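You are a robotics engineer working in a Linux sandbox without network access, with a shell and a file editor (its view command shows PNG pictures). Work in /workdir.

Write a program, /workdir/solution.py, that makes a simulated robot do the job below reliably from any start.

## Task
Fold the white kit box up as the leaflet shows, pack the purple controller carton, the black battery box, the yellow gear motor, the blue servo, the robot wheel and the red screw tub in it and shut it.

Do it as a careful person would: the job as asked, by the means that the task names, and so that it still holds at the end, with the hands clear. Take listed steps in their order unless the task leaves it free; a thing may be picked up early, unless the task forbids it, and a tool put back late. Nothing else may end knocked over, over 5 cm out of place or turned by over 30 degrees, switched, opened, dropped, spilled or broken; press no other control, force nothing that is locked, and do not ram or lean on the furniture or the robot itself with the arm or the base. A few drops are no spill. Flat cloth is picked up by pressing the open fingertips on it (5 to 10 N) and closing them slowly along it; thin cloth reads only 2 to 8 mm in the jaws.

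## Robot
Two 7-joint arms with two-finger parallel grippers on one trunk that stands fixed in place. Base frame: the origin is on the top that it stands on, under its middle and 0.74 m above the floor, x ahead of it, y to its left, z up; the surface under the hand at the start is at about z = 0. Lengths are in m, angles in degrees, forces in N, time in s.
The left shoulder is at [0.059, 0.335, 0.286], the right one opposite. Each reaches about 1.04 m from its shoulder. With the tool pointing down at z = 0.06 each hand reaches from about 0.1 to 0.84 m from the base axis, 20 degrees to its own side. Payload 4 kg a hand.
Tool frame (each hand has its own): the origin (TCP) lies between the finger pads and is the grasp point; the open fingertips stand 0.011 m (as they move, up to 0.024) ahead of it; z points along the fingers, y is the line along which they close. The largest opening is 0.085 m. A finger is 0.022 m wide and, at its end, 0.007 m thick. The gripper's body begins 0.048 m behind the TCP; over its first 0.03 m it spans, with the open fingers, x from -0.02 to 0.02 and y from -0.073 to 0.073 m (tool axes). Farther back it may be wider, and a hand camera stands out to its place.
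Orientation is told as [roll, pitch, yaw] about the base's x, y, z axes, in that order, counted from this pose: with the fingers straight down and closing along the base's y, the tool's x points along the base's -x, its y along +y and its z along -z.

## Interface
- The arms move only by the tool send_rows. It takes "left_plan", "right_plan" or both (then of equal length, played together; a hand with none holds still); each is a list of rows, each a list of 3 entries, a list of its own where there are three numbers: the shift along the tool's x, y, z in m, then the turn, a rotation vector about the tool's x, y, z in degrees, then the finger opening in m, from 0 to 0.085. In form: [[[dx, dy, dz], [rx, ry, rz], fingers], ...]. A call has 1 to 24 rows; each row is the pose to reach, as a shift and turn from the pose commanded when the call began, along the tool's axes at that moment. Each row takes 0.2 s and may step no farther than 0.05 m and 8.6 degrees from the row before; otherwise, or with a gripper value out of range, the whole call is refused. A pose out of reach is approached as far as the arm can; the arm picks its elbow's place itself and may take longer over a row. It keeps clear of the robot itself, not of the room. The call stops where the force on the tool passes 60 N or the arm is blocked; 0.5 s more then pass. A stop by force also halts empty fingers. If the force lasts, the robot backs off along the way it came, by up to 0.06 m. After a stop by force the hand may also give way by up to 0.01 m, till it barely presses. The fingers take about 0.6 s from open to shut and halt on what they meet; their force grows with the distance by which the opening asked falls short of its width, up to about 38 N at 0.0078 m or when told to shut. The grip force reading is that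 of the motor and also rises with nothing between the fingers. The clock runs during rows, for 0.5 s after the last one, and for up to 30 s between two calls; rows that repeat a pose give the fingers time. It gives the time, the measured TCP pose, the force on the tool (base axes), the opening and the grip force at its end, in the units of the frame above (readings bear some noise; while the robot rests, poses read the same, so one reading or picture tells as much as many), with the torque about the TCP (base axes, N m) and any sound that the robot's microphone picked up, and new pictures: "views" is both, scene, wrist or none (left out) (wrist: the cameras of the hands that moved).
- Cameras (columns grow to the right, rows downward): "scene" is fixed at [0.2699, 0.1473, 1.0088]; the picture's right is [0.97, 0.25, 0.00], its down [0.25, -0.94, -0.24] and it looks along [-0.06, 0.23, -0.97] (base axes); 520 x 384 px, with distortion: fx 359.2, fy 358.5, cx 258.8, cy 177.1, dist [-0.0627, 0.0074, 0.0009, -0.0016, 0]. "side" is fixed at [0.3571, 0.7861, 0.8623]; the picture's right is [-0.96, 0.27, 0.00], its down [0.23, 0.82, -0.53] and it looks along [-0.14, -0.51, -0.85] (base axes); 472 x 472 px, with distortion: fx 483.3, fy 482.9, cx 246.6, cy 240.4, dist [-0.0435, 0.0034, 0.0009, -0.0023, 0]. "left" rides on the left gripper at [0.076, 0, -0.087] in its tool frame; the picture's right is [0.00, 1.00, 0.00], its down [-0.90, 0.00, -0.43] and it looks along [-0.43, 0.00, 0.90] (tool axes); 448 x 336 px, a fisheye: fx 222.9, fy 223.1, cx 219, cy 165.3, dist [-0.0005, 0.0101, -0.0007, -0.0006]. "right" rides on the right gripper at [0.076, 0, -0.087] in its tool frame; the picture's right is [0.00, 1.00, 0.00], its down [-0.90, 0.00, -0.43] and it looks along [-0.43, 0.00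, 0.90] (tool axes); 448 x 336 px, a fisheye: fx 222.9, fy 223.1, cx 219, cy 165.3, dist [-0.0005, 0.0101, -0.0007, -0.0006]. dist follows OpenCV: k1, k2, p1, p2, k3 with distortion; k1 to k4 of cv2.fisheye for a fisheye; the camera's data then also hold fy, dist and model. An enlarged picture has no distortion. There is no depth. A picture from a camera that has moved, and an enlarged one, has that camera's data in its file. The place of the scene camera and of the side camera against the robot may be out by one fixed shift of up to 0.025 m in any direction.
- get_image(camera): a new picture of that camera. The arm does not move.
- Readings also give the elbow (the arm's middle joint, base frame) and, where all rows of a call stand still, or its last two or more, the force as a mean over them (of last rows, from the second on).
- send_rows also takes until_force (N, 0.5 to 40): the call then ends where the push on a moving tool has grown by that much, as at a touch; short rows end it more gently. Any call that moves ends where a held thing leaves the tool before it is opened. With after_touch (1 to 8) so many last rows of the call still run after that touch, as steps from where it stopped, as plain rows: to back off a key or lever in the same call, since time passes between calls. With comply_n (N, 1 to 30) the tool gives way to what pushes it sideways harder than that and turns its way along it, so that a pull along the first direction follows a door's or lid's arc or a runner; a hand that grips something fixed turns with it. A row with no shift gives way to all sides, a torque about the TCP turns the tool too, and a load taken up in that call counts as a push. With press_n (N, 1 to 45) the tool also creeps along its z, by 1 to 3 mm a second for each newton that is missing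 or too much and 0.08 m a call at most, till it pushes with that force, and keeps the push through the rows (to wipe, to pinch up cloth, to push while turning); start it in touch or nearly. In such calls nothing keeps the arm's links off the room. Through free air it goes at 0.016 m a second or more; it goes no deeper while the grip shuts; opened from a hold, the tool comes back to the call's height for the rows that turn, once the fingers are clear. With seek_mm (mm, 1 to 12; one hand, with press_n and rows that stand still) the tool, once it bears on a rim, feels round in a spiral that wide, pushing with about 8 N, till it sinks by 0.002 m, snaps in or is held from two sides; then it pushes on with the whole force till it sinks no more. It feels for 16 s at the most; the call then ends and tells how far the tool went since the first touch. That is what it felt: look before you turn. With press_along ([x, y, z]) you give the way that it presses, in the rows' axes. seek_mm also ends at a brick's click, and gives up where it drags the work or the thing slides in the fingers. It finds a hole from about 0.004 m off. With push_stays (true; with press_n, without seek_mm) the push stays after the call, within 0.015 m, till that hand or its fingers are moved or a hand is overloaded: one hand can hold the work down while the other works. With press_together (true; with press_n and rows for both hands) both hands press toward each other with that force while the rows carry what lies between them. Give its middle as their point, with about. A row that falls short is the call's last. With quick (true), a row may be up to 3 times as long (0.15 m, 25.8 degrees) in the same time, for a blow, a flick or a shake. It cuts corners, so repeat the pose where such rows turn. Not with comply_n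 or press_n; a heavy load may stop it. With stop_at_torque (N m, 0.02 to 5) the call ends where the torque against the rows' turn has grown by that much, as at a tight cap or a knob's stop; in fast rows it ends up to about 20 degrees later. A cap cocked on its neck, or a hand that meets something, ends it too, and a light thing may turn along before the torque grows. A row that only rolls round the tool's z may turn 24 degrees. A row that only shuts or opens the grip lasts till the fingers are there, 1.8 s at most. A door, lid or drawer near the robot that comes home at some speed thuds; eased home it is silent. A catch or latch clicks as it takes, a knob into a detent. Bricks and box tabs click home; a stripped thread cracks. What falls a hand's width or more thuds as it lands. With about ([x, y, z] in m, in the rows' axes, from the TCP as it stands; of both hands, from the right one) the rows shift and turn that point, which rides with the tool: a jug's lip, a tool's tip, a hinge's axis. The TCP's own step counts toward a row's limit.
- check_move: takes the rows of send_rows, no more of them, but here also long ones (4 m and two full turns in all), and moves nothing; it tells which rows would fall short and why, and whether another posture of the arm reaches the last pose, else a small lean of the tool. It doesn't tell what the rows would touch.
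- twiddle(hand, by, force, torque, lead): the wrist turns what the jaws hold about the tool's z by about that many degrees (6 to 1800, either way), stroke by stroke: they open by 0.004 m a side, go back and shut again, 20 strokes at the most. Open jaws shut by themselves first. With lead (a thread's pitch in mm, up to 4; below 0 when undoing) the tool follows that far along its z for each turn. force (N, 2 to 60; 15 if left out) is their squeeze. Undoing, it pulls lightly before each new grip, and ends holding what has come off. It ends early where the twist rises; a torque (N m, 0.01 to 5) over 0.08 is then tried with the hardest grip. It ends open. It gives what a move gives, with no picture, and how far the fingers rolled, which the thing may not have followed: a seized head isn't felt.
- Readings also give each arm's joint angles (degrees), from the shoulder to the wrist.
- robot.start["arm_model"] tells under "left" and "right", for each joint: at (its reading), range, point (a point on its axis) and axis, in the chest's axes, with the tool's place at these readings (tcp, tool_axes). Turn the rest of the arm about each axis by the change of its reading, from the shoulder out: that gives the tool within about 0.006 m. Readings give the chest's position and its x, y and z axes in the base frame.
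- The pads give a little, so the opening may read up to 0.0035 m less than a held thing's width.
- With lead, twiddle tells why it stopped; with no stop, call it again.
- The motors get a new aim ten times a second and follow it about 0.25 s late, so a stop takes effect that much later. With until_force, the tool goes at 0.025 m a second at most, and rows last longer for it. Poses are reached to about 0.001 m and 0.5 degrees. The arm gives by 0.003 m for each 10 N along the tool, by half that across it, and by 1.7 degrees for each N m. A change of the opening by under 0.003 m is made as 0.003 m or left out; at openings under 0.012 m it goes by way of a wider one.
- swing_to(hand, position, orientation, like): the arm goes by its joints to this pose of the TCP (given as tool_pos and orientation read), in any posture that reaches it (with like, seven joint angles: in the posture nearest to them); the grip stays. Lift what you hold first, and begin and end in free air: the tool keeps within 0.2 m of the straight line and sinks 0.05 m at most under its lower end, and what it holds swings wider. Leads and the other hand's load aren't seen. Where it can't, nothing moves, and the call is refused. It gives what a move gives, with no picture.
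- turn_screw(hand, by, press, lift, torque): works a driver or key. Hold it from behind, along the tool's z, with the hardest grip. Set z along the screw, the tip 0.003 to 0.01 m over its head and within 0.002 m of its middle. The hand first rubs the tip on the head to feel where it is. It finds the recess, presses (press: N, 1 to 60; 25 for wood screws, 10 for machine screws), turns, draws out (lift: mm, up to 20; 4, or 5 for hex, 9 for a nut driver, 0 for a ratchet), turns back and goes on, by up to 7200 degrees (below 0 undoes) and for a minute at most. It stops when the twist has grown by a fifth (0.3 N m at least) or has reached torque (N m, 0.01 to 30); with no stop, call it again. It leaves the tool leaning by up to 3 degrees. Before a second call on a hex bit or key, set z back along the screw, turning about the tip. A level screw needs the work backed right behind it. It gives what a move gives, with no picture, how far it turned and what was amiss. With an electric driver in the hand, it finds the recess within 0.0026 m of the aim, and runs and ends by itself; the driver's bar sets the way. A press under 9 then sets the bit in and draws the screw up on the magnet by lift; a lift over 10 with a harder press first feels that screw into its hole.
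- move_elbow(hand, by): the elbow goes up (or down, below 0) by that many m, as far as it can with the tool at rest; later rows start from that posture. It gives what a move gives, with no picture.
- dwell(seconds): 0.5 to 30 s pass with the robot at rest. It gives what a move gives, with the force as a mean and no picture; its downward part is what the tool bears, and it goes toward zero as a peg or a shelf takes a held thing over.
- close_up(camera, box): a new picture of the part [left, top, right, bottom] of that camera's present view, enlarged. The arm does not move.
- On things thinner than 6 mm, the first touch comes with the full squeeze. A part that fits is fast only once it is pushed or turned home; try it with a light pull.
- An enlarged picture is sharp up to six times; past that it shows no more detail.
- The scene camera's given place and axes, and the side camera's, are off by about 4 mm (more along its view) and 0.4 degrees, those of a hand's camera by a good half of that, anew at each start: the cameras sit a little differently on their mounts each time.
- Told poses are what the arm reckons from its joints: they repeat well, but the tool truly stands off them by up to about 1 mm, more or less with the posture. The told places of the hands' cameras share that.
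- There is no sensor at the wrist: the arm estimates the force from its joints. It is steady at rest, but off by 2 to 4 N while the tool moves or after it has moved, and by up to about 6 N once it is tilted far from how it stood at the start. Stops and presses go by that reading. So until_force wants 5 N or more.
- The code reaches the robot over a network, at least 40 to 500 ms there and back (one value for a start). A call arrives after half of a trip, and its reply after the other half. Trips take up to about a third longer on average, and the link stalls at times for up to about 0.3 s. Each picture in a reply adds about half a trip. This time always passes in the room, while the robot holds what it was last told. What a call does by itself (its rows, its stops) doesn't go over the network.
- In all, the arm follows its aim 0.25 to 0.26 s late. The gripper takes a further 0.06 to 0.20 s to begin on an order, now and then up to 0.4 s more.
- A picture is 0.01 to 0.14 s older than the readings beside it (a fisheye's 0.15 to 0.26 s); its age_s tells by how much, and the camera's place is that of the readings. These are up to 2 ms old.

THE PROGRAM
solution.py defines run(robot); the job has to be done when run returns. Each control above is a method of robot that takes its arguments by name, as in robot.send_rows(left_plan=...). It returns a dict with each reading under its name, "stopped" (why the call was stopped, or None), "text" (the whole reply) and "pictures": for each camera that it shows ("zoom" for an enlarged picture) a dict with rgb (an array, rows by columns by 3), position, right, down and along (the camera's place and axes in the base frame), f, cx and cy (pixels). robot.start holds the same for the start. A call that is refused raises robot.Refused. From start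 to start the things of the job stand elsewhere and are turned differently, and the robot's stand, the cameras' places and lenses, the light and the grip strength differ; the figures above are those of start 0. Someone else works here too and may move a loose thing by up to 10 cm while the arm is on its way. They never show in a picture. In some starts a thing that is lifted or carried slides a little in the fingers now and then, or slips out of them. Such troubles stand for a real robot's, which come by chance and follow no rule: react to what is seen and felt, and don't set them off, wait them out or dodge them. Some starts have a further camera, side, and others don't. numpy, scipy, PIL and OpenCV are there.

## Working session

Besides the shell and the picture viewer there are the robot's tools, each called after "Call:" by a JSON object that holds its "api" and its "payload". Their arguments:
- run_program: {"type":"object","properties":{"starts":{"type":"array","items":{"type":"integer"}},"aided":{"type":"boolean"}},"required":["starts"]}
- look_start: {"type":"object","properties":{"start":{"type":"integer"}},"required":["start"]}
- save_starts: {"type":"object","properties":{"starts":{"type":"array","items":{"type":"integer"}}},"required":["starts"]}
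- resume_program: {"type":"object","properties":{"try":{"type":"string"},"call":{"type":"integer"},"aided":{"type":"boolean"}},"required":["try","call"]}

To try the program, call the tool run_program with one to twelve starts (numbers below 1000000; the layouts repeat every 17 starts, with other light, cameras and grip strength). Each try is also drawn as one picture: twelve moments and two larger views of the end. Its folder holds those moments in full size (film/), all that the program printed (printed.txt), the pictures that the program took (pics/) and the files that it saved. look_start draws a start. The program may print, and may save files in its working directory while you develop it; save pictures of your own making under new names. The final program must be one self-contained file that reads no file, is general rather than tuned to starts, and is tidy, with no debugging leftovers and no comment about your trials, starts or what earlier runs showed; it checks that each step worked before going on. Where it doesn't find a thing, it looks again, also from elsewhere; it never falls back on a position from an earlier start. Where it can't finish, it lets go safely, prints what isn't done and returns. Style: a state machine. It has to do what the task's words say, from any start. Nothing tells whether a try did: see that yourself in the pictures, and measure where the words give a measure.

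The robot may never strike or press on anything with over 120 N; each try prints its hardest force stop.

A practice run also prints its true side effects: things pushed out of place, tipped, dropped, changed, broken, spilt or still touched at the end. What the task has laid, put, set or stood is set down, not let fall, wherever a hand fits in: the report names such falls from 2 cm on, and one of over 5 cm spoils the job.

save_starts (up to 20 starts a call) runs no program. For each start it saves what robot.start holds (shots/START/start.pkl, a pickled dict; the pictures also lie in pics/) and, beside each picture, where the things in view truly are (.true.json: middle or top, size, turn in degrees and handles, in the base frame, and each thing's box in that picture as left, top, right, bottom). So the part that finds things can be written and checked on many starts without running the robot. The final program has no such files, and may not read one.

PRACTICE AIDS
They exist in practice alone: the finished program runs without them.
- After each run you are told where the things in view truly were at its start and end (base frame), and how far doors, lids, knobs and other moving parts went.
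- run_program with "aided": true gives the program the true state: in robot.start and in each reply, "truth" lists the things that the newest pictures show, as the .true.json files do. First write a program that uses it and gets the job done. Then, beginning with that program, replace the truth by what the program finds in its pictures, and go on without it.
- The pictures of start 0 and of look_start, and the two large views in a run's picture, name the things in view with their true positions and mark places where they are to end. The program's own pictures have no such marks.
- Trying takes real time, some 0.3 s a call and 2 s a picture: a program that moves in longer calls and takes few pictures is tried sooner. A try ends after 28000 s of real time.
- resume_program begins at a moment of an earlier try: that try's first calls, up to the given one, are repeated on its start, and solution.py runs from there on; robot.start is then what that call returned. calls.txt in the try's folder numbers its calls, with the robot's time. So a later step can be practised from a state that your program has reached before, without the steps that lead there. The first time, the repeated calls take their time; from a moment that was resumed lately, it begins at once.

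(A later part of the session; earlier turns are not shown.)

Call:
{"api": "run_program", "payload": {"starts": [158,175,165,182,166,183,153,161,162,164,152,151], "aided": true}}

```text
start 158: the program ran to its end; ended at 1646 s after 682 calls; force stops 0; side effects: none; picture: runs/073_start158/film.png
truly, at the start (base frame, m): white kit box middle [0.138, 0.11, 0.001], turned 126.0 degrees; purple controller carton middle [0.389, 0.397, 0.013], turned -139.0 degrees; white kit box inside top [0.137, 0.109, 0.002], turned 126.0 degrees; black battery box middle [0.322, 0.341, 0.013], turned -142.0 degrees; yellow gear motor middle [0.34, 0.455, 0.014], turned -138.0 degrees; blue servo middle [0.274, 0.397, 0.012], turned -141.0 degrees; robot wheel middle [0.291, 0.514, 0.013], turned -137.0 degrees; red screw tub middle [0.224, 0.457, 0.014], turned -140.0 degrees; box leaflet middle [0.319, -0.067, 0.133], turned -143.0 degrees; white kit box left front ear middle [0.295, 0.067, 0.001], turned to -0.0 degrees (shut 90.0, open 0.0); goods tray middle [0.307, 0.427, 0.005], turned -140.0 degrees; white kit box left side middle [0.213, 0.007, 0.001], turned to 0.0 degrees (shut 90.0, open 0.0); white kit box wall top middle [0.243, 0.186, 0.001], turned to -0.0 degrees (shut 90.0, open 0.0); white kit box inner wall middle [0.266, 0.203, 0.001], turned to -0.0 degrees (shut 90.0, open 0.0); white kit box front wall middle [0.22, 0.169, 0.001], turned to -0.0 degrees (shut 90.0, open 0.0); yellow polishing cloth middle [0.554, 0.238, 0.018], its own corners [[0.592, 0.172, 0.001], [0.662, 0.221, 0.007], [0.478, 0.282, 0.001], [0.459, 0.156, 0.001]], 29% lying open
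truly, at the end (base frame, m): white kit box middle [-0.045, 0.173, 0.001], turned 57.0 degrees; purple controller carton middle [0.003, 0.2, 0.011], turned -33.0 degrees; black battery box middle [-0.093, 0.145, 0.011], turned 148.0 degrees; yellow gear motor middle [-0.018, 0.154, 0.012], turned -35.0 degrees; blue servo middle [-0.046, 0.234, 0.01], turned 148.0 degrees; robot wheel middle [-0.047, 0.123, 0.011], turned 54.0 degrees; red screw tub middle [-0.076, 0.195, 0.012], turned -104.0 degrees; white kit box wall top middle [0.016, 0.134, 0.054], turned to 92.3 degrees (shut 90.0, open 0.0); white kit box lid flap middle [0.011, 0.137, 0.035], turned to 89.2 degrees (shut 90.0, open 0.0); white kit box front wall middle [0.018, 0.132, 0.028], turned to 89.5 degrees (shut 90.0, open 0.0); white kit box inner wall middle [0.013, 0.135, 0.028], turned to 87.0 degrees (shut 90.0, open 0.0); white kit box right front ear middle [0.055, 0.194, 0.027], turned to 89.6 degrees (shut 90.0, open 0.0); white kit box left front ear middle [-0.024, 0.074, 0.027], turned to 89.6 degrees (shut 90.0, open 0.0); white kit box lid middle [-0.05, 0.176, 0.056], turned to 90.5 degrees (shut 90.0, open 0.0); white kit box left lid wing middle [-0.099, 0.093, 0.035], turned to 92.5 degrees (shut 90.0, open 0.0); white kit box right side middle [0.01, 0.258, 0.028], turned to 89.8 degrees (shut 90.0, open 0.0)
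truly, parts that move: white kit box left front ear turns from 90 (shut) to 0 (open) degrees: -0 at the start, -76.1 to 172 on the way, 89.6 at the end; white kit box left side turns from 90 (shut) to 0 (open) degrees: 0 at the start, 0 to 165.2 on the way, 90.1 at the end; white kit box wall top turns from 90 (shut) to 0 (open) degrees: -0 at the start, -0 to 95.4 on the way, 92.3 at the end; white kit box inner wall turns from 90 (shut) to 0 (open) degrees: -0 at the start, -0 to 98 on the way, 87 at the end; white kit box front wall turns from 90 (shut) to 0 (open) degrees: -0 at the start, -0 to 90.4 on the way, 89.5 at the end; white kit box left back ear turns from 90 (shut) to 0 (open) degrees: 0 at the start, -82 to 172 on the way, 94.3 at the end; white kit box back wall turns from 90 (shut) to 0 (open) degrees: -0 at the start, -0.6 to 90.5 on the way, 90.4 at the end; white kit box right side turns from 90 (shut) to 0 (open) degrees: 0 at the start, 0 to 164.2 on the way, 89.8 at the end

start 175: the program ran to its end; ended at 1485 s after 648 calls; force stops 0; side effects: none; picture: runs/073_start175/film.png
truly, at the start (base frame, m): white kit box middle [0.138, 0.11, 0.001], turned 126.0 degrees; purple controller carton middle [0.389, 0.397, 0.013], turned -139.0 degrees; white kit box inside top [0.137, 0.109, 0.002], turned 126.0 degrees; black battery box middle [0.322, 0.341, 0.013], turned -142.0 degrees; yellow gear motor middle [0.34, 0.455, 0.014], turned -138.0 degrees; blue servo middle [0.274, 0.397, 0.012], turned -141.0 degrees; robot wheel middle [0.291, 0.514, 0.013], turned -137.0 degrees; red screw tub middle [0.224, 0.457, 0.014], turned -140.0 degrees; box leaflet middle [0.319, -0.067, 0.133], turned -143.0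 degrees; white kit box left front ear middle [0.295, 0.067, 0.001], turned to -0.0 degrees (shut 90.0, open 0.0); white kit box left side middle [0.213, 0.007, 0.001], turned to 0.0 degrees (shut 90.0, open 0.0); white kit box inner wall middle [0.266, 0.203, 0.001], turned to -0.0 degrees (shut 90.0, open 0.0); white kit box wall top middle [0.243, 0.186, 0.001], turned to -0.0 degrees (shut 90.0, open 0.0); white kit box front wall middle [0.22, 0.169, 0.001], turned to -0.0 degrees (shut 90.0, open 0.0); goods tray middle [0.307, 0.427, 0.005], turned -140.0 degrees; yellow polishing cloth middle [0.554, 0.238, 0.018], its own corners [[0.592, 0.172, 0.001], [0.662, 0.221, 0.007], [0.478, 0.282, 0.001], [0.459, 0.156, 0.001]], 29% lying open
truly, at the end (base frame, m): white kit box wall top middle [0.045, 0.16, 0.054], turned to 93.0 degrees (shut 90.0, open 0.0); white kit box lid flap middle [0.038, 0.161, 0.034], turned to 88.7 degrees (shut 90.0, open 0.0); white kit box front wall middle [0.047, 0.159, 0.028], turned to 89.5 degrees (shut 90.0, open 0.0); white kit box lid middle [-0.033, 0.171, 0.055], turned to 91.1 degrees (shut 90.0, open 0.0); white kit box right lid wing middle [-0.015, 0.266, 0.035], turned to 92.5 degrees (shut 90.0, open 0.0); white kit box left side middle [-0.042, 0.07, 0.028], turned to 89.8 degrees (shut 90.0, open 0.0); white kit box back wall middle [-0.102, 0.181, 0.028], turned to 87.9 degrees (shut 90.0, open 0.0); white kit box right side middle [-0.013, 0.27, 0.028], turned to 89.5 degrees (shut 90.0, open 0.0); box leaflet middle [0.319, -0.067, 0.133], turned -143.0 degrees; goods tray middle [0.307, 0.427, 0.005], turned -140.0 degrees
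truly, parts that move: white kit box left front ear turns from 90 (shut) to 0 (open) degrees: -0 at the start, -75.7 to 172 on the way, 89.6 at the end; white kit box left side turns from 90 (shut) to 0 (open) degrees: 0 at the start, 0 to 165.1 on the way, 89.8 at the end; white kit box inner wall turns from 90 (shut) to 0 (open) degrees: -0 at the start, -0 to 104.6 on the way, 86.3 at the end; white kit box wall top turns from 90 (shut) to 0 (open) degrees: -0 at the start, -0 to 96.6 on the way, 93 at the end; white kit box front wall turns from 90 (shut) to 0 (open) degrees: -0 at the start, -0.2 to 90.4 on the way, 89.5 at the end; white kit box left back ear turns from 90 (shut) to 0 (open) degrees: 0 at the start, -82 to 172 on the way, 92.5 at the end; white kit box right front ear turns from 90 (shut) to 0 (open) degrees: -0 at the start, -72.1 to 172 on the way, 89.6 at the end; white kit box back wall turns from 90 (shut) to 0 (open) degrees: -0 at the start, -0.3 to 90.6 on the way, 87.9 at the end

start 165: the program ran to its end; ended at 1484 s after 719 calls; force stops 0; side effects: none; picture: runs/073_start165/film.png
truly, at the start (base frame, m): white kit box middle [0.108, 0.122, 0.001], turned 124.0 degrees; purple controller carton middle [0.405, 0.376, 0.013], turned -133.0 degrees; white kit box inside top [0.107, 0.121, 0.002], turned 124.0 degrees; black battery box middle [0.344, 0.313, 0.013], turned -136.0 degrees; yellow gear motor middle [0.35, 0.429, 0.014], turned -132.0 degrees; blue servo middle [0.291, 0.364, 0.012], turned -135.0 degrees; robot wheel middle [0.295, 0.482, 0.013], turned -131.0 degrees; red screw tub middle [0.234, 0.418, 0.014], turned -134.0 degrees; box leaflet middle [0.257, -0.102, 0.133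], turned -146.0 degrees; white kit box left front ear middle [0.264, 0.073, 0.001], turned to -0.0 degrees (shut 90.0, open 0.0); goods tray middle [0.32, 0.397, 0.005], turned -134.0 degrees; white kit box left side middle [0.18, 0.016, 0.001], turned to 0.0 degrees (shut 90.0, open 0.0); white kit box inner wall middle [0.24, 0.211, 0.001], turned to -0.0 degrees (shut 90.0, open 0.0); white kit box wall top middle [0.216, 0.195, 0.001], turned to -0.0 degrees (shut 90.0, open 0.0); white kit box front wall middle [0.192, 0.179, 0.001], turned to -0.0 degrees (shut 90.0, open 0.0); yellow polishing cloth middle [0.554, 0.238, 0.018], its own corners [[0.592, 0.172, 0.001], [0.662, 0.221, 0.007], [0.478, 0.282, 0.001], [0.459, 0.156, 0.001]], 29% lying open
truly, at the end (base frame, m): white kit box wall top middle [0.005, 0.124, 0.054], turned to 94.7 degrees (shut 90.0, open 0.0); white kit box lid flap middle [0.0, 0.128, 0.032], turned to 88.1 degrees (shut 90.0, open 0.0); white kit box front wall middle [0.007, 0.123, 0.028], turned to 89.5 degrees (shut 90.0, open 0.0); white kit box inner wall middle [0.003, 0.126, 0.028], turned to 84.5 degrees (shut 90.0, open 0.0); white kit box lid middle [-0.057, 0.17, 0.054], turned to 91.7 degrees (shut 90.0, open 0.0); white kit box right lid wing middle [0.003, 0.246, 0.034], turned to 91.3 degrees (shut 90.0, open 0.0); white kit box left lid wing middle [-0.112, 0.09, 0.034], turned to 91.5 degrees (shut 90.0, open 0.0); white kit box back wall middle [-0.114, 0.212, 0.028], turned to 88.0 degrees (shut 90.0, open 0.0); white kit box right side middle [0.007, 0.248, 0.028], turned to 89.7 degrees (shut 90.0, open 0.0); white kit box left side middle [-0.113, 0.086, 0.028], turned to 89.8 degrees (shut 90.0, open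 0.0); box leaflet middle [0.257, -0.102, 0.133], turned -146.0 degrees; goods tray middle [0.32, 0.397, 0.005], turned -134.0 degrees
truly, parts that move: white kit box left front ear turns from 90 (shut) to 0 (open) degrees: -0 at the start, -76.2 to 172 on the way, 89.6 at the end; white kit box left side turns from 90 (shut) to 0 (open) degrees: 0 at the start, 0 to 165.2 on the way, 89.8 at the end; white kit box inner wall turns from 90 (shut) to 0 (open) degrees: -0 at the start, -0 to 104.6 on the way, 84.5 at the end; white kit box wall top turns from 90 (shut) to 0 (open) degrees: -0 at the start, -0.1 to 96.5 on the way, 94.7 at the end; white kit box front wall turns from 90 (shut) to 0 (open) degrees: -0 at the start, -0 to 90.4 on the way, 89.5 at the end; white kit box right front ear turns from 90 (shut) to 0 (open) degrees: -0 at the start, -73.6 to 172.1 on the way, 89.6 at the end; white kit box right side turns from 90 (shut) to 0 (open) degrees: 0 at the start, 0 to 164.1 on the way, 89.7 at the end; white kit box back wall turns from 90 (shut) to 0 (open) degrees: -0 at the start, -1.4 to 90.5 on the way, 88 at the end

start 182: the program ran to its end; ended at 1459 s after 677 calls; force stops 0; side effects: none; picture: runs/073_start182/film.png
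truly, at the start (base frame, m): white kit box middle [0.108, 0.122, 0.001], turned 124.0 degrees; purple controller carton middle [0.405, 0.376, 0.013], turned -133.0 degrees; white kit box inside top [0.107, 0.121, 0.002], turned 124.0 degrees; black battery box middle [0.344, 0.313, 0.013], turned -136.0 degrees; yellow gear motor middle [0.35, 0.429, 0.014], turned -132.0 degrees; blue servo middle [0.291, 0.364, 0.012], turned -135.0 degrees; robot wheel middle [0.295, 0.482, 0.013], turned -131.0 degrees; red screw tub middle [0.234, 0.418, 0.014], turned -134.0 degrees; box leaflet middle [0.257, -0.102, 0.133], turned -146.0 degrees; white kit box left front ear middle [0.264, 0.073, 0.001], turned to -0.0 degrees (shut 90.0, open 0.0); white kit box left side middle [0.18, 0.016, 0.001], turned to 0.0 degrees (shut 90.0, open 0.0); goods tray middle [0.32, 0.397, 0.005], turned -134.0 degrees; white kit box inner wall middle [0.24, 0.211, 0.001], turned to -0.0 degrees (shut 90.0, open 0.0); white kit box wall top middle [0.216, 0.195, 0.001], turned to -0.0 degrees (shut 90.0, open 0.0); white kit box front wall middle [0.192, 0.179, 0.001], turned to -0.0 degrees (shut 90.0, open 0.0); yellow polishing cloth middle [0.554, 0.238, 0.018], its own corners [[0.592, 0.172, 0.001], [0.662, 0.221, 0.007], [0.478, 0.282, 0.001], [0.459, 0.156, 0.001]], 29% lying open
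truly, at the end (base frame, m): white kit box middle [-0.062, 0.153, 0.001], turned 51.0 degrees; purple controller carton middle [-0.01, 0.173, 0.011], turned 141.0 degrees; black battery box middle [-0.116, 0.128, 0.011], turned -40.0 degrees; yellow gear motor middle [-0.052, 0.143, 0.012], turned 139.0 degrees; blue servo middle [-0.055, 0.213, 0.01], turned -38.0 degrees; robot wheel middle [-0.068, 0.099, 0.011], turned 79.0 degrees; red screw tub middle [-0.097, 0.169, 0.012], turned -75.0 degrees; white kit box wall top middle [-0.006, 0.107, 0.054], turned to 93.0 degrees (shut 90.0, open 0.0); white kit box lid flap middle [-0.011, 0.111, 0.035], turned to 89.5 degrees (shut 90.0, open 0.0); white kit box front wall middle [-0.004, 0.106, 0.028], turned to 89.5 degrees (shut 90.0, open 0.0); white kit box inner wall middle [-0.008, 0.109, 0.028], turned to 86.2 degrees (shut 90.0, open 0.0); white kit box right front ear middle [0.039, 0.163, 0.028], turned to 89.6 degrees (shut 90.0, open 0.0); white kit box left front ear middle [-0.051, 0.051, 0.027], turned to 89.6 degrees (shut 90.0, open 0.0); white kit box lid middle [-0.066, 0.156, 0.056], turned to 90.2 degrees (shut 90.0, open 0.0); white kit box right lid wing middle [-0.002, 0.229, 0.035], turned to 91.6 degrees (shut 90.0, open 0.0); white kit box right side middle [0.001, 0.232, 0.028], turned to 89.5 degrees (shut 90.0, open 0.0)
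truly, parts that move: white kit box left front ear turns from 90 (shut) to 0 (open) degrees: -0 at the start, -75 to 172.1 on the way, 89.6 at the end; white kit box left side turns from 90 (shut) to 0 (open) degrees: 0 at the start, 0 to 164.9 on the way, 89.9 at the end; white kit box inner wall turns from 90 (shut) to 0 (open) degrees: -0 at the start, -0 to 105.4 on the way, 86.2 at the end; white kit box wall top turns from 90 (shut) to 0 (open) degrees: -0 at the start, -0 to 96.1 on the way, 93 at the end; white kit box front wall turns from 90 (shut) to 0 (open) degrees: -0 at the start, -0 to 90.4 on the way, 89.5 at the end; white kit box left back ear turns from 90 (shut) to 0 (open) degrees: 0 at the start, -82 to 172 on the way, 98.5 at the end; white kit box right front ear turns from 90 (shut) to 0 (open) degrees: -0 at the start, -71.8 to 172 on the way, 89.6 at the end; white kit box back wall turns from 90 (shut) to 0 (open) degrees: -0 at the start, -0.4 to 90.6 on the way, 90.4 at the end

start 166: the program ran to its end; ended at 1138 s after 603 calls; force stops 0; side effects: none; picture: runs/073_start166/film.png
truly, at the start (base frame, m): white kit box middle [0.116, 0.126, 0.001], turned 113.0 degrees; purple controller carton middle [0.416, 0.439, 0.013], turned -118.0 degrees; white kit box inside top [0.115, 0.125, 0.002], turned 113.0 degrees; black battery box middle [0.373, 0.362, 0.013], turned -121.0 degrees; yellow gear motor middle [0.35, 0.476, 0.014], turned -117.0 degrees; blue servo middle [0.308, 0.398, 0.012], turned -120.0 degrees; robot wheel middle [0.283, 0.513, 0.013], turned -116.0 degrees; red screw tub middle [0.24, 0.436, 0.014], turned -119.0 degrees; box leaflet middle [0.365, -0.054, 0.133], turned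 -135.0 degrees; goods tray middle [0.328, 0.437, 0.005], turned -119.0 degrees; white kit box left front ear middle [0.259, 0.048, 0.001], turned to -0.0 degrees (shut 90.0, open 0.0); white kit box inner wall middle [0.263, 0.187, 0.001], turned to -0.0 degrees (shut 90.0, open 0.0); white kit box wall top middle [0.236, 0.176, 0.001], turned to -0.0 degrees (shut 90.0, open 0.0); white kit box front wall middle [0.21, 0.165, 0.001], turned to -0.0 degrees (shut 90.0, open 0.0); white kit box left side middle [0.166, 0.008, 0.001], turned to 0.0 degrees (shut 90.0, open 0.0); yellow polishing cloth middle [0.554, 0.238, 0.018], its own corners [[0.592, 0.172, 0.001], [0.662, 0.221, 0.007], [0.478, 0.282, 0.001], [0.459, 0.156, 0.001]], 29% lying open
truly, at the end (base frame, m): white kit box wall top middle [0.118, 0.158, 0.054], turned to 91.5 degrees (shut 90.0, open 0.0); white kit box lid flap middle [0.112, 0.158, 0.032], turned to 88.1 degrees (shut 90.0, open 0.0); white kit box front wall middle [0.12, 0.158, 0.028], turned to 89.5 degrees (shut 90.0, open 0.0); white kit box inner wall middle [0.115, 0.158, 0.028], turned to 87.7 degrees (shut 90.0, open 0.0); white kit box lid middle [0.04, 0.16, 0.054], turned to 91.8 degrees (shut 90.0, open 0.0); white kit box right lid wing middle [0.047, 0.257, 0.034], turned to 91.6 degrees (shut 90.0, open 0.0); white kit box left lid wing middle [0.04, 0.063, 0.034], turned to 91.8 degrees (shut 90.0, open 0.0); white kit box right side middle [0.049, 0.261, 0.028], turned to 89.4 degrees (shut 90.0, open 0.0); white kit box back wall middle [-0.03, 0.163, 0.028], turned to 88.0 degrees (shut 90.0, open 0.0); white kit box left side middle [0.042, 0.059, 0.028], turned to 89.7 degrees (shut 90.0, open 0.0); box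 leaflet middle [0.365, -0.054, 0.133], turned -135.0 degrees; goods tray middle [0.328, 0.437, 0.005], turned -119.0 degrees; yellow polishing cloth middle [0.554, 0.238, 0.018], its own corners [[0.592, 0.172, 0.001], [0.662, 0.221, 0.007], [0.478, 0.282, 0.001], [0.459, 0.156, 0.001]], 29% lying open
truly, parts that move: white kit box left front ear turns from 90 (shut) to 0 (open) degrees: -0 at the start, -76.8 to 172 on the way, 89.6 at the end; white kit box inner wall turns from 90 (shut) to 0 (open) degrees: -0 at the start, -0 to 106.5 on the way, 87.7 at the end; white kit box wall top turns from 90 (shut) to 0 (open) degrees: -0 at the start, -0 to 92.9 on the way, 91.5 at the end; white kit box front wall turns from 90 (shut) to 0 (open) degrees: -0 at the start, -0 to 90.4 on the way, 89.5 at the end; white kit box left side turns from 90 (shut) to 0 (open) degrees: 0 at the start, 0 to 165.4 on the way, 89.7 at the end; white kit box back wall turns from 90 (shut) to 0 (open) degrees: -0 at the start, -0.5 to 90.5 on the way, 88 at the end; white kit box right side turns from 90 (shut) to 0 (open) degrees: 0 at the start, 0 to 164.4 on the way, 89.4 at the end; white kit box left back ear turns from 90 (shut) to 0 (open) degrees: 0 at the start, -81.9 to 172 on the way, 92.1 at the end

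start 183: the program ran to its end; ended at 1191 s after 552 calls; force stops 0; side effects: none; picture: runs/073_start183/film.png
truly, at the start (base frame, m): white kit box middle [0.116, 0.126, 0.001], turned 113.0 degrees; purple controller carton middle [0.416, 0.439, 0.013], turned -118.0 degrees; white kit box inside top [0.115, 0.125, 0.002], turned 113.0 degrees; black battery box middle [0.373, 0.362, 0.013], turned -121.0 degrees; yellow gear motor middle [0.35, 0.476, 0.014], turned -117.0 degrees; blue servo middle [0.308, 0.398, 0.012], turned -120.0 degrees; robot wheel middle [0.283, 0.513, 0.013], turned -116.0 degrees; red screw tub middle [0.24, 0.436, 0.014], turned -119.0 degrees; box leaflet middle [0.365, -0.054, 0.133], turned -135.0 degrees; white kit box left front ear middle [0.259, 0.048, 0.001], turned to -0.0 degrees (shut 90.0, open 0.0); goods tray middle [0.328, 0.437, 0.005], turned -119.0 degrees; white kit box inner wall middle [0.263, 0.187, 0.001], turned to -0.0 degrees (shut 90.0, open 0.0); white kit box wall top middle [0.236, 0.176, 0.001], turned to -0.0 degrees (shut 90.0, open 0.0); white kit box front wall middle [0.21, 0.165, 0.001], turned to -0.0 degrees (shut 90.0, open 0.0); white kit box left side middle [0.166, 0.008, 0.001], turned to 0.0 degrees (shut 90.0, open 0.0); yellow polishing cloth middle [0.554, 0.238, 0.018], its own corners [[0.592, 0.172, 0.001], [0.662, 0.221, 0.007], [0.478, 0.282, 0.001], [0.459, 0.156, 0.001]], 29% lying open
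truly, at the end (base frame, m): white kit box middle [0.035, 0.163, 0.001], turned 81.0 degrees; purple controller carton middle [0.071, 0.204, 0.011], turned 171.0 degrees; white kit box inside top [0.033, 0.164, 0.002], turned 81.0 degrees; black battery box middle [0.001, 0.117, 0.011], turned 171.0 degrees; yellow gear motor middle [0.051, 0.166, 0.012], turned 174.0 degrees; blue servo middle [0.01, 0.219, 0.01], turned -8.0 degrees; robot wheel middle [0.056, 0.112, 0.011], turned -124.0 degrees; red screw tub middle [-0.005, 0.164, 0.012], turned -74.0 degrees; white kit box wall top middle [0.106, 0.152, 0.054], turned to 93.0 degrees (shut 90.0, open 0.0); white kit box front wall middle [0.109, 0.152, 0.028], turned to 89.5 degrees (shut 90.0, open 0.0); white kit box lid flap middle [0.1, 0.153, 0.03], turned to 87.6 degrees (shut 90.0, open 0.0); white kit box inner wall middle [0.103, 0.152, 0.028], turned to 86.2 degrees (shut 90.0, open 0.0); white kit box left front ear middle [0.095, 0.081, 0.027], turned to 89.6 degrees (shut 90.0, open 0.0); white kit box right front ear middle [0.118, 0.223, 0.027], turned to 89.6 degrees (shut 90.0, open 0.0); white kit box lid middle [0.029, 0.164, 0.054], turned to 92.3 degrees (shut 90.0, open 0.0); white kit box left lid wing middle [0.017, 0.068, 0.033], turned to 92.1 degrees (shut 90.0, open 0.0)
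truly, parts that move: white kit box left front ear turns from 90 (shut) to 0 (open) degrees: -0 at the start, -75.4 to 172 on the way, 89.6 at the end; white kit box inner wall turns from 90 (shut) to 0 (open) degrees: -0 at the start, -0 to 96.2 on the way, 86.2 at the end; white kit box wall top turns from 90 (shut) to 0 (open) degrees: -0 at the start, -0 to 94.1 on the way, 93 at the end; white kit box front wall turns from 90 (shut) to 0 (open) degrees: -0 at the start, -0 to 90.4 on the way, 89.5 at the end; white kit box left side turns from 90 (shut) to 0 (open) degrees: 0 at the start, 0 to 164.9 on the way, 90 at the end; white kit box back wall turns from 90 (shut) to 0 (open) degrees: -0 at the start, -0.7 to 90.5 on the way, 90.5 at the end; white kit box right side turns from 90 (shut) to 0 (open) degrees: 0 at the start, 0 to 164.2 on the way, 89.7 at the end; white kit box left back ear turns from 90 (shut) to 0 (open) degrees: 0 at the start, -82 to 172 on the way, 93.1 at the end

start 153: the program ran to its end; ended at 1217 s after 574 calls; force stops 0; side effects: none; picture: runs/073_start153/film.png
truly, at the start (base frame, m): white kit box middle [0.23, 0.247, 0.001], turned 134.0 degrees; purple controller carton middle [0.495, 0.463, 0.013], turned -139.0 degrees; white kit box inside top [0.229, 0.246, 0.002], turned 134.0 degrees; black battery box middle [0.428, 0.405, 0.013], turned -142.0 degrees; yellow gear motor middle [0.446, 0.52, 0.014], turned -138.0 degrees; blue servo middle [0.38, 0.462, 0.012], turned -141.0 degrees; robot wheel middle [0.397, 0.578, 0.013], turned -137.0 degrees; red screw tub middle [0.33, 0.521, 0.014], turned -140.0 degrees; box leaflet middle [0.326, -0.022, 0.133], turned -143.0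 degrees; goods tray middle [0.413, 0.492, 0.005], turned -140.0 degrees; white kit box left side middle [0.319, 0.155, 0.001], turned to 0.0 degrees (shut 90.0, open 0.0); white kit box left back ear middle [0.246, 0.086, 0.001], turned to 0.0 degrees (shut 90.0, open 0.0); white kit box left front ear middle [0.392, 0.226, 0.001], turned to -0.0 degrees (shut 90.0, open 0.0); white kit box inner wall middle [0.345, 0.357, 0.001], turned to -0.0 degrees (shut 90.0, open 0.0); white kit box left lid wing middle [0.167, 0.022, 0.001], turned to 0.0 degrees (shut 90.0, open 0.0); yellow polishing cloth middle [0.624, 0.309, 0.018], its own corners [[0.663, 0.242, 0.001], [0.733, 0.291, 0.007], [0.549, 0.353, 0.001], [0.529, 0.226, 0.001]], 29% lying open
truly, at the end (base frame, m): white kit box middle [0.365, 0.255, 0.001], turned 117.0 degrees; white kit box wall top middle [0.429, 0.288, 0.054], turned to 91.3 degrees (shut 90.0, open 0.0); white kit box lid flap middle [0.424, 0.285, 0.033], turned to 88.3 degrees (shut 90.0, open 0.0); white kit box front wall middle [0.431, 0.289, 0.028], turned to 89.5 degrees (shut 90.0, open 0.0); white kit box inner wall middle [0.427, 0.287, 0.028], turned to 88.0 degrees (shut 90.0, open 0.0); white kit box lid middle [0.36, 0.252, 0.055], turned to 91.5 degrees (shut 90.0, open 0.0); white kit box right lid wing middle [0.319, 0.34, 0.034], turned to 92.8 degrees (shut 90.0, open 0.0); yellow polishing cloth middle [0.624, 0.309, 0.018], its own corners [[0.663, 0.242, 0.001], [0.733, 0.291, 0.007], [0.549, 0.353, 0.001], [0.529, 0.226, 0.001]], 29% lying open; white kit box right side middle [0.319, 0.344, 0.028], turned to 90.3 degrees (shut 90.0, open 0.0); white kit box back wall middle [0.298, 0.22, 0.028], turned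 to 88.0 degrees (shut 90.0, open 0.0); white kit box left side middle [0.411, 0.165, 0.028], turned to 89.7 degrees (shut 90.0, open 0.0); goods tray middle [0.413, 0.493, 0.005], turned -139.0 degrees; box leaflet middle [0.327, -0.024, 0.133], turned -144.0 degrees
truly, parts that move: white kit box left side turns from 90 (shut) to 0 (open) degrees: 0 at the start, 0 to 164.3 on the way, 89.7 at the end; white kit box left back ear turns from 90 (shut) to 0 (open) degrees: 0 at the start, -79.5 to 172 on the way, 94 at the end; white kit box left front ear turns from 90 (shut) to 0 (open) degrees: -0 at the start, -73.7 to 172 on the way, 89.6 at the end; white kit box inner wall turns from 90 (shut) to 0 (open) degrees: -0 at the start, -0 to 126.4 on the way, 88 at the end; white kit box left lid wing turns from 90 (shut) to 0 (open) degrees: 0 at the start, 0 to 172 on the way, 92.6 at the end; white kit box wall top turns from 90 (shut) to 0 (open) degrees: -0 at the start, -0 to 92.9 on the way, 91.3 at the end; white kit box front wall turns from 90 (shut) to 0 (open) degrees: -0 at the start, -0.1 to 90.5 on the way, 89.5 at the end; white kit box right front ear turns from 90 (shut) to 0 (open) degrees: -0 at the start, -72.7 to 172 on the way, 89.6 at the end

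start 161: the program ran to its end; ended at 1240 s after 602 calls; force stops 0; side effects: none; picture: runs/073_start161/film.png
truly, at the start (base frame, m): white kit box middle [0.221, 0.224, 0.001], turned 140.0 degrees; purple controller carton middle [0.465, 0.456, 0.013], turned -147.0 degrees; white kit box inside top [0.22, 0.223, 0.002], turned 140.0 degrees; black battery box middle [0.39, 0.41, 0.013], turned -150.0 degrees; yellow gear motor middle [0.425, 0.521, 0.014], turned -146.0 degrees; blue servo middle [0.352, 0.473, 0.012], turned -149.0 degrees; robot wheel middle [0.386, 0.585, 0.013], turned -145.0 degrees; red screw tub middle [0.311, 0.539, 0.014], turned -148.0 degrees; box leaflet middle [0.375, -0.018, 0.133], turned -135.0 degrees; white kit box left back ear middle [0.253, 0.065, 0.001], turned to 0.0 degrees (shut 90.0, open 0.0); white kit box left side middle [0.318, 0.141, 0.001], turned to 0.0 degrees (shut 90.0, open 0.0); white kit box left front ear middle [0.384, 0.219, 0.001], turned to -0.0 degrees (shut 90.0, open 0.0); white kit box left lid wing middle [0.18, -0.007, 0.001], turned to 0.0 degrees (shut 90.0, open 0.0); goods tray middle [0.388, 0.498, 0.005], turned -148.0 degrees; white kit box back wall middle [0.155, 0.146, 0.001], turned to -0.0 degrees (shut 90.0, open 0.0); white kit box lid middle [0.092, 0.072, 0.001], turned to 0.0 degrees (shut 90.0, open 0.0)
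truly, at the end (base frame, m): white kit box wall top middle [0.125, 0.166, 0.054], turned to 90.7 degrees (shut 90.0, open 0.0); white kit box lid flap middle [0.118, 0.166, 0.033], turned to 88.7 degrees (shut 90.0, open 0.0); white kit box front wall middle [0.127, 0.166, 0.028], turned to 89.5 degrees (shut 90.0, open 0.0); white kit box lid middle [0.047, 0.165, 0.055], turned to 91.1 degrees (shut 90.0, open 0.0); white kit box left lid wing middle [0.051, 0.069, 0.034], turned to 91.7 degrees (shut 90.0, open 0.0); white kit box right lid wing middle [0.05, 0.262, 0.034], turned to 91.9 degrees (shut 90.0, open 0.0); white kit box left side middle [0.053, 0.064, 0.028], turned to 89.6 degrees (shut 90.0, open 0.0); white kit box back wall middle [-0.023, 0.165, 0.028], turned to 88.1 degrees (shut 90.0, open 0.0); white kit box right side middle [0.051, 0.267, 0.028], turned to 89.3 degrees (shut 90.0, open 0.0); box leaflet middle [0.375, -0.018, 0.133], turned -135.0 degrees; goods tray middle [0.388, 0.498, 0.005], turned -148.0 degrees
truly, parts that move: white kit box left back ear turns from 90 (shut) to 0 (open) degrees: 0 at the start, -80.6 to 172 on the way, 89.8 at the end; white kit box left side turns from 90 (shut) to 0 (open) degrees: 0 at the start, 0 to 164.5 on the way, 89.6 at the end; white kit box left front ear turns from 90 (shut) to 0 (open) degrees: -0 at the start, -74.3 to 172 on the way, 89.6 at the end; white kit box left lid wing turns from 90 (shut) to 0 (open) degrees: 0 at the start, 0 to 172 on the way, 91.7 at the end; white kit box back wall turns from 90 (shut) to 0 (open) degrees: -0 at the start, -11.4 to 90.6 on the way, 88.1 at the end; white kit box lid turns from 90 (shut) to 0 (open) degrees: 0 at the start, -0.2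 to 91.1 on the way, 91.1 at the end; white kit box front wall turns from 90 (shut) to 0 (open) degrees: -0 at the start, -0.1 to 90.5 on the way, 89.5 at the end; white kit box right back ear turns from 90 (shut) to 0 (open) degrees: 0 at the start, -79.7 to 172 on the way, 89.8 at the end

start 162: the program ran to its end; ended at 1155 s after 567 calls; force stops 0; side effects: none; picture: runs/073_start162/film.png
truly, at the start (base frame, m): white kit box middle [0.204, 0.225, 0.001], turned 144.0 degrees; purple controller carton middle [0.475, 0.446, 0.013], turned -140.0 degrees; white kit box inside top [0.203, 0.224, 0.002], turned 144.0 degrees; black battery box middle [0.407, 0.39, 0.013], turned -143.0 degrees; yellow gear motor middle [0.427, 0.504, 0.014], turned -139.0 degrees; blue servo middle [0.36, 0.447, 0.012], turned -142.0 degrees; robot wheel middle [0.379, 0.563, 0.013], turned -138.0 degrees; red screw tub middle [0.31, 0.507, 0.014], turned -141.0 degrees; box leaflet middle [0.382, 0.031, 0.133], turned -125.0 degrees; goods tray middle [0.393, 0.477, 0.005], turned -141.0 degrees; white kit box left side middle [0.307, 0.149, 0.001], turned to 0.0 degrees (shut 90.0, open 0.0); white kit box left back ear middle [0.247, 0.069, 0.001], turned to 0.0 degrees (shut 90.0, open 0.0); white kit box left front ear middle [0.367, 0.231, 0.001], turned to -0.0 degrees (shut 90.0, open 0.0); white kit box left lid wing middle [0.179, -0.008, 0.001], turned to 0.0 degrees (shut 90.0, open 0.0); white kit box inner wall middle [0.298, 0.353, 0.001], turned to -0.0 degrees (shut 90.0, open 0.0); white kit box back wall middle [0.144, 0.144, 0.001], turned to -0.0 degrees (shut 90.0, open 0.0)
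truly, at the end (base frame, m): white kit box middle [0.06, 0.159, 0.001], turned 86.0 degrees; purple controller carton middle [0.092, 0.202, 0.011], turned 175.0 degrees; black battery box middle [0.031, 0.107, 0.011], turned 176.0 degrees; yellow gear motor middle [0.075, 0.16, 0.012], turned -179.0 degrees; blue servo middle [0.035, 0.209, 0.01], turned 177.0 degrees; robot wheel middle [0.086, 0.108, 0.011], turned 8.0 degrees; red screw tub middle [0.025, 0.154, 0.012], turned 150.0 degrees; white kit box wall top middle [0.132, 0.154, 0.054], turned to 87.3 degrees (shut 90.0, open 0.0); white kit box lid flap middle [0.126, 0.154, 0.034], turned to 88.5 degrees (shut 90.0, open 0.0); white kit box front wall middle [0.134, 0.154, 0.028], turned to 89.5 degrees (shut 90.0, open 0.0); white kit box inner wall middle [0.129, 0.154, 0.028], turned to 92.0 degrees (shut 90.0, open 0.0); white kit box right front ear middle [0.137, 0.226, 0.028], turned to 89.6 degrees (shut 90.0, open 0.0); white kit box left front ear middle [0.127, 0.082, 0.028], turned to 89.6 degrees (shut 90.0, open 0.0); white kit box lid middle [0.054, 0.159, 0.055], turned to 91.2 degrees (shut 90.0, open 0.0); white kit box left lid wing middle [0.051, 0.062, 0.035], turned to 91.7 degrees (shut 90.0, open 0.0); white kit box right side middle [0.067, 0.26, 0.028], turned to 89.5 degrees (shut 90.0, open 0.0)
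truly, parts that move: white kit box left side turns from 90 (shut) to 0 (open) degrees: 0 at the start, 0 to 164.7 on the way, 89.6 at the end; white kit box left back ear turns from 90 (shut) to 0 (open) degrees: 0 at the start, -81.5 to 172 on the way, 89.7 at the end; white kit box left front ear turns from 90 (shut) to 0 (open) degrees: -0 at the start, -74.7 to 172 on the way, 89.6 at the end; white kit box left lid wing turns from 90 (shut) to 0 (open) degrees: 0 at the start, 0 to 172 on the way, 91.7 at the end; white kit box inner wall turns from 90 (shut) to 0 (open) degrees: -0 at the start, -0 to 125.6 on the way, 92 at the end; white kit box back wall turns from 90 (shut) to 0 (open) degrees: -0 at the start, -7.4 to 90.5 on the way, 90.1 at the end; white kit box front wall turns from 90 (shut) to 0 (open) degrees: -0 at the start, -0 to 90.5 on the way, 89.5 at the end; white kit box wall top turns from 90 (shut) to 0 (open) degrees: -0 at the start, -0.1 to 90.6 on the way, 87.3 at the end

start 164: the program ran to its end; ended at 1044 s after 501 calls; force stops 0; side effects: none; picture: runs/073_start164/film.png
truly, at the start (base frame, m): white kit box middle [0.219, 0.214, 0.001], turned 124.0 degrees; purple controller carton middle [0.482, 0.481, 0.013], turned -143.0 degrees; white kit box inside top [0.218, 0.213, 0.002], turned 124.0 degrees; black battery box middle [0.411, 0.43, 0.013], turned -146.0 degrees; yellow gear motor middle [0.438, 0.543, 0.014], turned -142.0 degrees; blue servo middle [0.367, 0.49, 0.012], turned -145.0 degrees; robot wheel middle [0.393, 0.605, 0.013], turned -141.0 degrees; red screw tub middle [0.322, 0.553, 0.014], turned -144.0 degrees; box leaflet middle [0.381, -0.032, 0.133], turned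 -130.0 degrees; goods tray middle [0.402, 0.517, 0.005], turned -144.0 degrees; white kit box left side middle [0.291, 0.108, 0.001], turned to 0.0 degrees (shut 90.0, open 0.0); white kit box left front ear middle [0.374, 0.166, 0.001], turned to -0.0 degrees (shut 90.0, open 0.0); white kit box left back ear middle [0.208, 0.052, 0.001], turned to 0.0 degrees (shut 90.0, open 0.0); white kit box front wall middle [0.302, 0.271, 0.001], turned to -0.0 degrees (shut 90.0, open 0.0); white kit box wall top middle [0.326, 0.287, 0.001], turned to -0.0 degrees (shut 90.0, open 0.0); white kit box inner wall middle [0.349, 0.303, 0.001], turned to -0.0 degrees (shut 90.0, open 0.0)
truly, at the end (base frame, m): white kit box middle [0.205, 0.138, 0.001], turned -17.0 degrees; purple controller carton middle [0.244, 0.095, 0.011], turned 73.0 degrees; white kit box inside top [0.206, 0.139, 0.002], turned -17.0 degrees; black battery box middle [0.167, 0.179, 0.011], turned 73.0 degrees; yellow gear motor middle [0.206, 0.119, 0.012], turned 78.0 degrees; blue servo middle [0.262, 0.151, 0.01], turned 73.0 degrees; robot wheel middle [0.157, 0.123, 0.011], turned 173.0 degrees; red screw tub middle [0.217, 0.174, 0.012], turned 146.0 degrees; white kit box wall top middle [0.185, 0.068, 0.054], turned to 92.6 degrees (shut 90.0, open 0.0); white kit box front wall middle [0.184, 0.066, 0.028], turned to 89.5 degrees (shut 90.0, open 0.0); white kit box inner wall middle [0.186, 0.071, 0.028], turned to 86.6 degrees (shut 90.0, open 0.0); white kit box lid flap middle [0.186, 0.074, 0.029], turned to 87.2 degrees (shut 90.0, open 0.0); white kit box right front ear middle [0.253, 0.048, 0.027], turned to 89.6 degrees (shut 90.0, open 0.0); white kit box left front ear middle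 [0.116, 0.089, 0.028], turned to 89.6 degrees (shut 90.0, open 0.0); white kit box lid middle [0.207, 0.143, 0.053], turned to 92.7 degrees (shut 90.0, open 0.0); white kit box right lid wing middle [0.299, 0.112, 0.032], turned to 92.1 degrees (shut 90.0, open 0.0)
truly, parts that move: white kit box left side turns from 90 (shut) to 0 (open) degrees: 0 at the start, 0 to 164.8 on the way, 89.4 at the end; white kit box left front ear turns from 90 (shut) to 0 (open) degrees: -0 at the start, -74.8 to 172 on the way, 89.6 at the end; white kit box left back ear turns from 90 (shut) to 0 (open) degrees: 0 at the start, -81.6 to 172 on the way, 91.3 at the end; white kit box front wall turns from 90 (shut) to 0 (open) degrees: -0 at the start, -0 to 90.5 on the way, 89.5 at the end; white kit box wall top turns from 90 (shut) to 0 (open) degrees: -0 at the start, -0.2 to 93.9 on the way, 92.6 at the end; white kit box inner wall turns from 90 (shut) to 0 (open) degrees: -0 at the start, -0.1 to 125.7 on the way, 86.6 at the end; white kit box back wall turns from 90 (shut) to 0 (open) degrees: -0 at the start, -0.2 to 90.5 on the way, 89.8 at the end; white kit box right front ear turns from 90 (shut) to 0 (open) degrees: -0 at the start, -76.1 to 172 on the way, 89.6 at the end

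start 152: the program ran to its end; ended at 902 s after 464 calls; force stops 0; side effects: none; picture: runs/073_start152/film.png
truly, at the start (base frame, m): white kit box middle [0.209, 0.176, 0.001], turned 139.0 degrees; purple controller carton middle [0.471, 0.452, 0.013], turned -145.0 degrees; white kit box inside top [0.208, 0.175, 0.002], turned 139.0 degrees; black battery box middle [0.398, 0.403, 0.013], turned -148.0 degrees; yellow gear motor middle [0.428, 0.515, 0.014], turned -144.0 degrees; blue servo middle [0.356, 0.464, 0.012], turned -147.0 degrees; robot wheel middle [0.386, 0.578, 0.013], turned -143.0 degrees; red screw tub middle [0.313, 0.529, 0.014], turned -146.0 degrees; box leaflet middle [0.384, -0.043, 0.133], turned -135.0 degrees; goods tray middle [0.392, 0.49, 0.005], turned -146.0 degrees; white kit box left side middle [0.306, 0.093, 0.001], turned to 0.0 degrees (shut 90.0, open 0.0); white kit box left back ear middle [0.24, 0.017, 0.001], turned to 0.0 degrees (shut 90.0, open 0.0); white kit box left front ear middle [0.372, 0.17, 0.001], turned to -0.0 degrees (shut 90.0, open 0.0); white kit box inner wall middle [0.312, 0.297, 0.001], turned to -0.0 degrees (shut 90.0, open 0.0); white kit box left lid wing middle [0.167, -0.054, 0.001], turned to 0.0 degrees (shut 90.0, open 0.0); white kit box wall top middle [0.294, 0.275, 0.001], turned to -0.0 degrees (shut 90.0, open 0.0)
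truly, at the end (base frame, m): white kit box middle [0.342, 0.255, 0.001], turned 143.0 degrees; purple controller carton middle [0.319, 0.305, 0.011], turned -127.0 degrees; white kit box inside top [0.341, 0.254, 0.002], turned 143.0 degrees; black battery box middle [0.361, 0.199, 0.011], turned 53.0 degrees; yellow gear motor middle [0.347, 0.268, 0.012], turned -127.0 degrees; blue servo middle [0.283, 0.262, 0.01], turned -126.0 degrees; robot wheel middle [0.394, 0.249, 0.011], turned -92.0 degrees; red screw tub middle [0.324, 0.221, 0.012], turned -129.0 degrees; white kit box wall top middle [0.386, 0.313, 0.054], turned to 92.6 degrees (shut 90.0, open 0.0); white kit box front wall middle [0.388, 0.315, 0.028], turned to 89.5 degrees (shut 90.0, open 0.0); white kit box lid flap middle [0.382, 0.308, 0.03], turned to 87.5 degrees (shut 90.0, open 0.0); white kit box inner wall middle [0.384, 0.31, 0.028], turned to 86.6 degrees (shut 90.0, open 0.0); white kit box right front ear middle [0.329, 0.356, 0.028], turned to 89.6 degrees (shut 90.0, open 0.0); white kit box left front ear middle [0.443, 0.269, 0.028], turned to 89.6 degrees (shut 90.0, open 0.0); white kit box lid middle [0.339, 0.251, 0.053], turned to 92.4 degrees (shut 90.0, open 0.0); goods tray middle [0.392, 0.49, 0.005], turned -146.0 degrees
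truly, parts that move: white kit box left side turns from 90 (shut) to 0 (open) degrees: 0 at the start, 0 to 165.6 on the way, 89.6 at the end; white kit box left back ear turns from 90 (shut) to 0 (open) degrees: 0 at the start, -82 to 172 on the way, 90 at the end; white kit box left front ear turns from 90 (shut) to 0 (open) degrees: -0 at the start, -76.8 to 172 on the way, 89.6 at the end; white kit box inner wall turns from 90 (shut) to 0 (open) degrees: -0 at the start, -0 to 104.1 on the way, 86.6 at the end; white kit box left lid wing turns from 90 (shut) to 0 (open) degrees: 0 at the start, 0 to 172 on the way, 91.6 at the end; white kit box wall top turns from 90 (shut) to 0 (open) degrees: -0 at the start, -0 to 92.7 on the way, 92.6 at the end; white kit box back wall turns from 90 (shut) to 0 (open) degrees: -0 at the start, -0.6 to 90.5 on the way, 89.9 at the end; white kit box front wall turns from 90 (shut) to 0 (open) degrees: -0 at the start, -0.1 to 90.5 on the way, 89.5 at the end

start 151: the program ran to its end; ended at 914 s after 445 calls; force stops 0; side effects: none; picture: runs/073_start151/film.png
truly, at the start (base frame, m): white kit box middle [0.321, 0.37, 0.001], turned 144.0 degrees; purple controller carton middle [0.617, 0.6, 0.013], turned -147.0 degrees; white kit box inside top [0.32, 0.369, 0.002], turned 144.0 degrees; black battery box middle [0.542, 0.554, 0.013], turned -150.0 degrees; yellow gear motor middle [0.577, 0.665, 0.014], turned -146.0 degrees; blue servo middle [0.503, 0.617, 0.012], turned -149.0 degrees; robot wheel middle [0.536, 0.729, 0.013], turned -145.0 degrees; red screw tub middle [0.462, 0.683, 0.014], turned -148.0 degrees; box leaflet middle [0.44, 0.11, 0.133], turned -129.0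 degrees; white kit box left lid wing middle [0.298, 0.137, 0.001], turned to 0.0 degrees (shut 90.0, open 0.0); white kit box left back ear middle [0.365, 0.214, 0.001], turned to 0.0 degrees (shut 90.0, open 0.0); goods tray middle [0.539, 0.642, 0.005], turned -148.0 degrees; white kit box inner wall middle [0.414, 0.498, 0.001], turned to -0.0 degrees (shut 90.0, open 0.0); white kit box wall top middle [0.398, 0.475, 0.001], turned to -0.0 degrees (shut 90.0, open 0.0); white kit box right front ear middle [0.278, 0.527, 0.001], turned to -0.0 degrees (shut 90.0, open 0.0); white kit box lid middle [0.204, 0.21, 0.001], turned to 0.0 degrees (shut 90.0, open 0.0)
truly, at the end (base frame, m): white kit box inside top [0.278, 0.293, 0.002], turned -33.0 degrees; white kit box wall top middle [0.238, 0.231, 0.054], turned to 91.2 degrees (shut 90.0, open 0.0); white kit box front wall middle [0.236, 0.229, 0.028], turned to 89.5 degrees (shut 90.0, open 0.0); white kit box inner wall middle [0.239, 0.234, 0.028], turned to 88.0 degrees (shut 90.0, open 0.0); white kit box lid middle [0.28, 0.296, 0.052], turned to 92.4 degrees (shut 90.0, open 0.0); white kit box right lid wing middle [0.359, 0.241, 0.031], turned to 92.4 degrees (shut 90.0, open 0.0); white kit box left lid wing middle [0.197, 0.346, 0.031], turned to 92.4 degrees (shut 90.0, open 0.0); white kit box right side middle [0.362, 0.237, 0.028], turned to 89.9 degrees (shut 90.0, open 0.0); white kit box left side middle [0.192, 0.347, 0.028], turned to 89.4 degrees (shut 90.0, open 0.0); white kit box back wall middle [0.318, 0.355, 0.028], turned to 89.2 degrees (shut 90.0, open 0.0); box leaflet middle [0.44, 0.11, 0.133], turned -129.0 degrees; goods tray middle [0.54, 0.642, 0.005], turned -148.0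 degrees
truly, parts that move: white kit box left lid wing turns from 90 (shut) to 0 (open) degrees: 0 at the start, 0 to 172 on the way, 92.4 at the end; white kit box left back ear turns from 90 (shut) to 0 (open) degrees: 0 at the start, -49.6 to 172 on the way, 90 at the end; white kit box inner wall turns from 90 (shut) to 0 (open) degrees: -0 at the start, -0.1 to 106.4 on the way, 88 at the end; white kit box wall top turns from 90 (shut) to 0 (open) degrees: -0 at the start, -0.1 to 91.6 on the way, 91.2 at the end; white kit box right front ear turns from 90 (shut) to 0 (open) degrees: -0 at the start, -74.8 to 172 on the way, 89.6 at the end; white kit box lid turns from 90 (shut) to 0 (open) degrees: 0 at the start, -0.7 to 92.4 on the way, 92.4 at the end; white kit box back wall turns from 90 (shut) to 0 (open) degrees: -0 at the start, -0.2 to 90.5 on the way, 89.2 at the end; white kit box left side turns from 90 (shut) to 0 (open) degrees: 0 at the start, 0 to 157.4 on the way, 89.4 at the end
```

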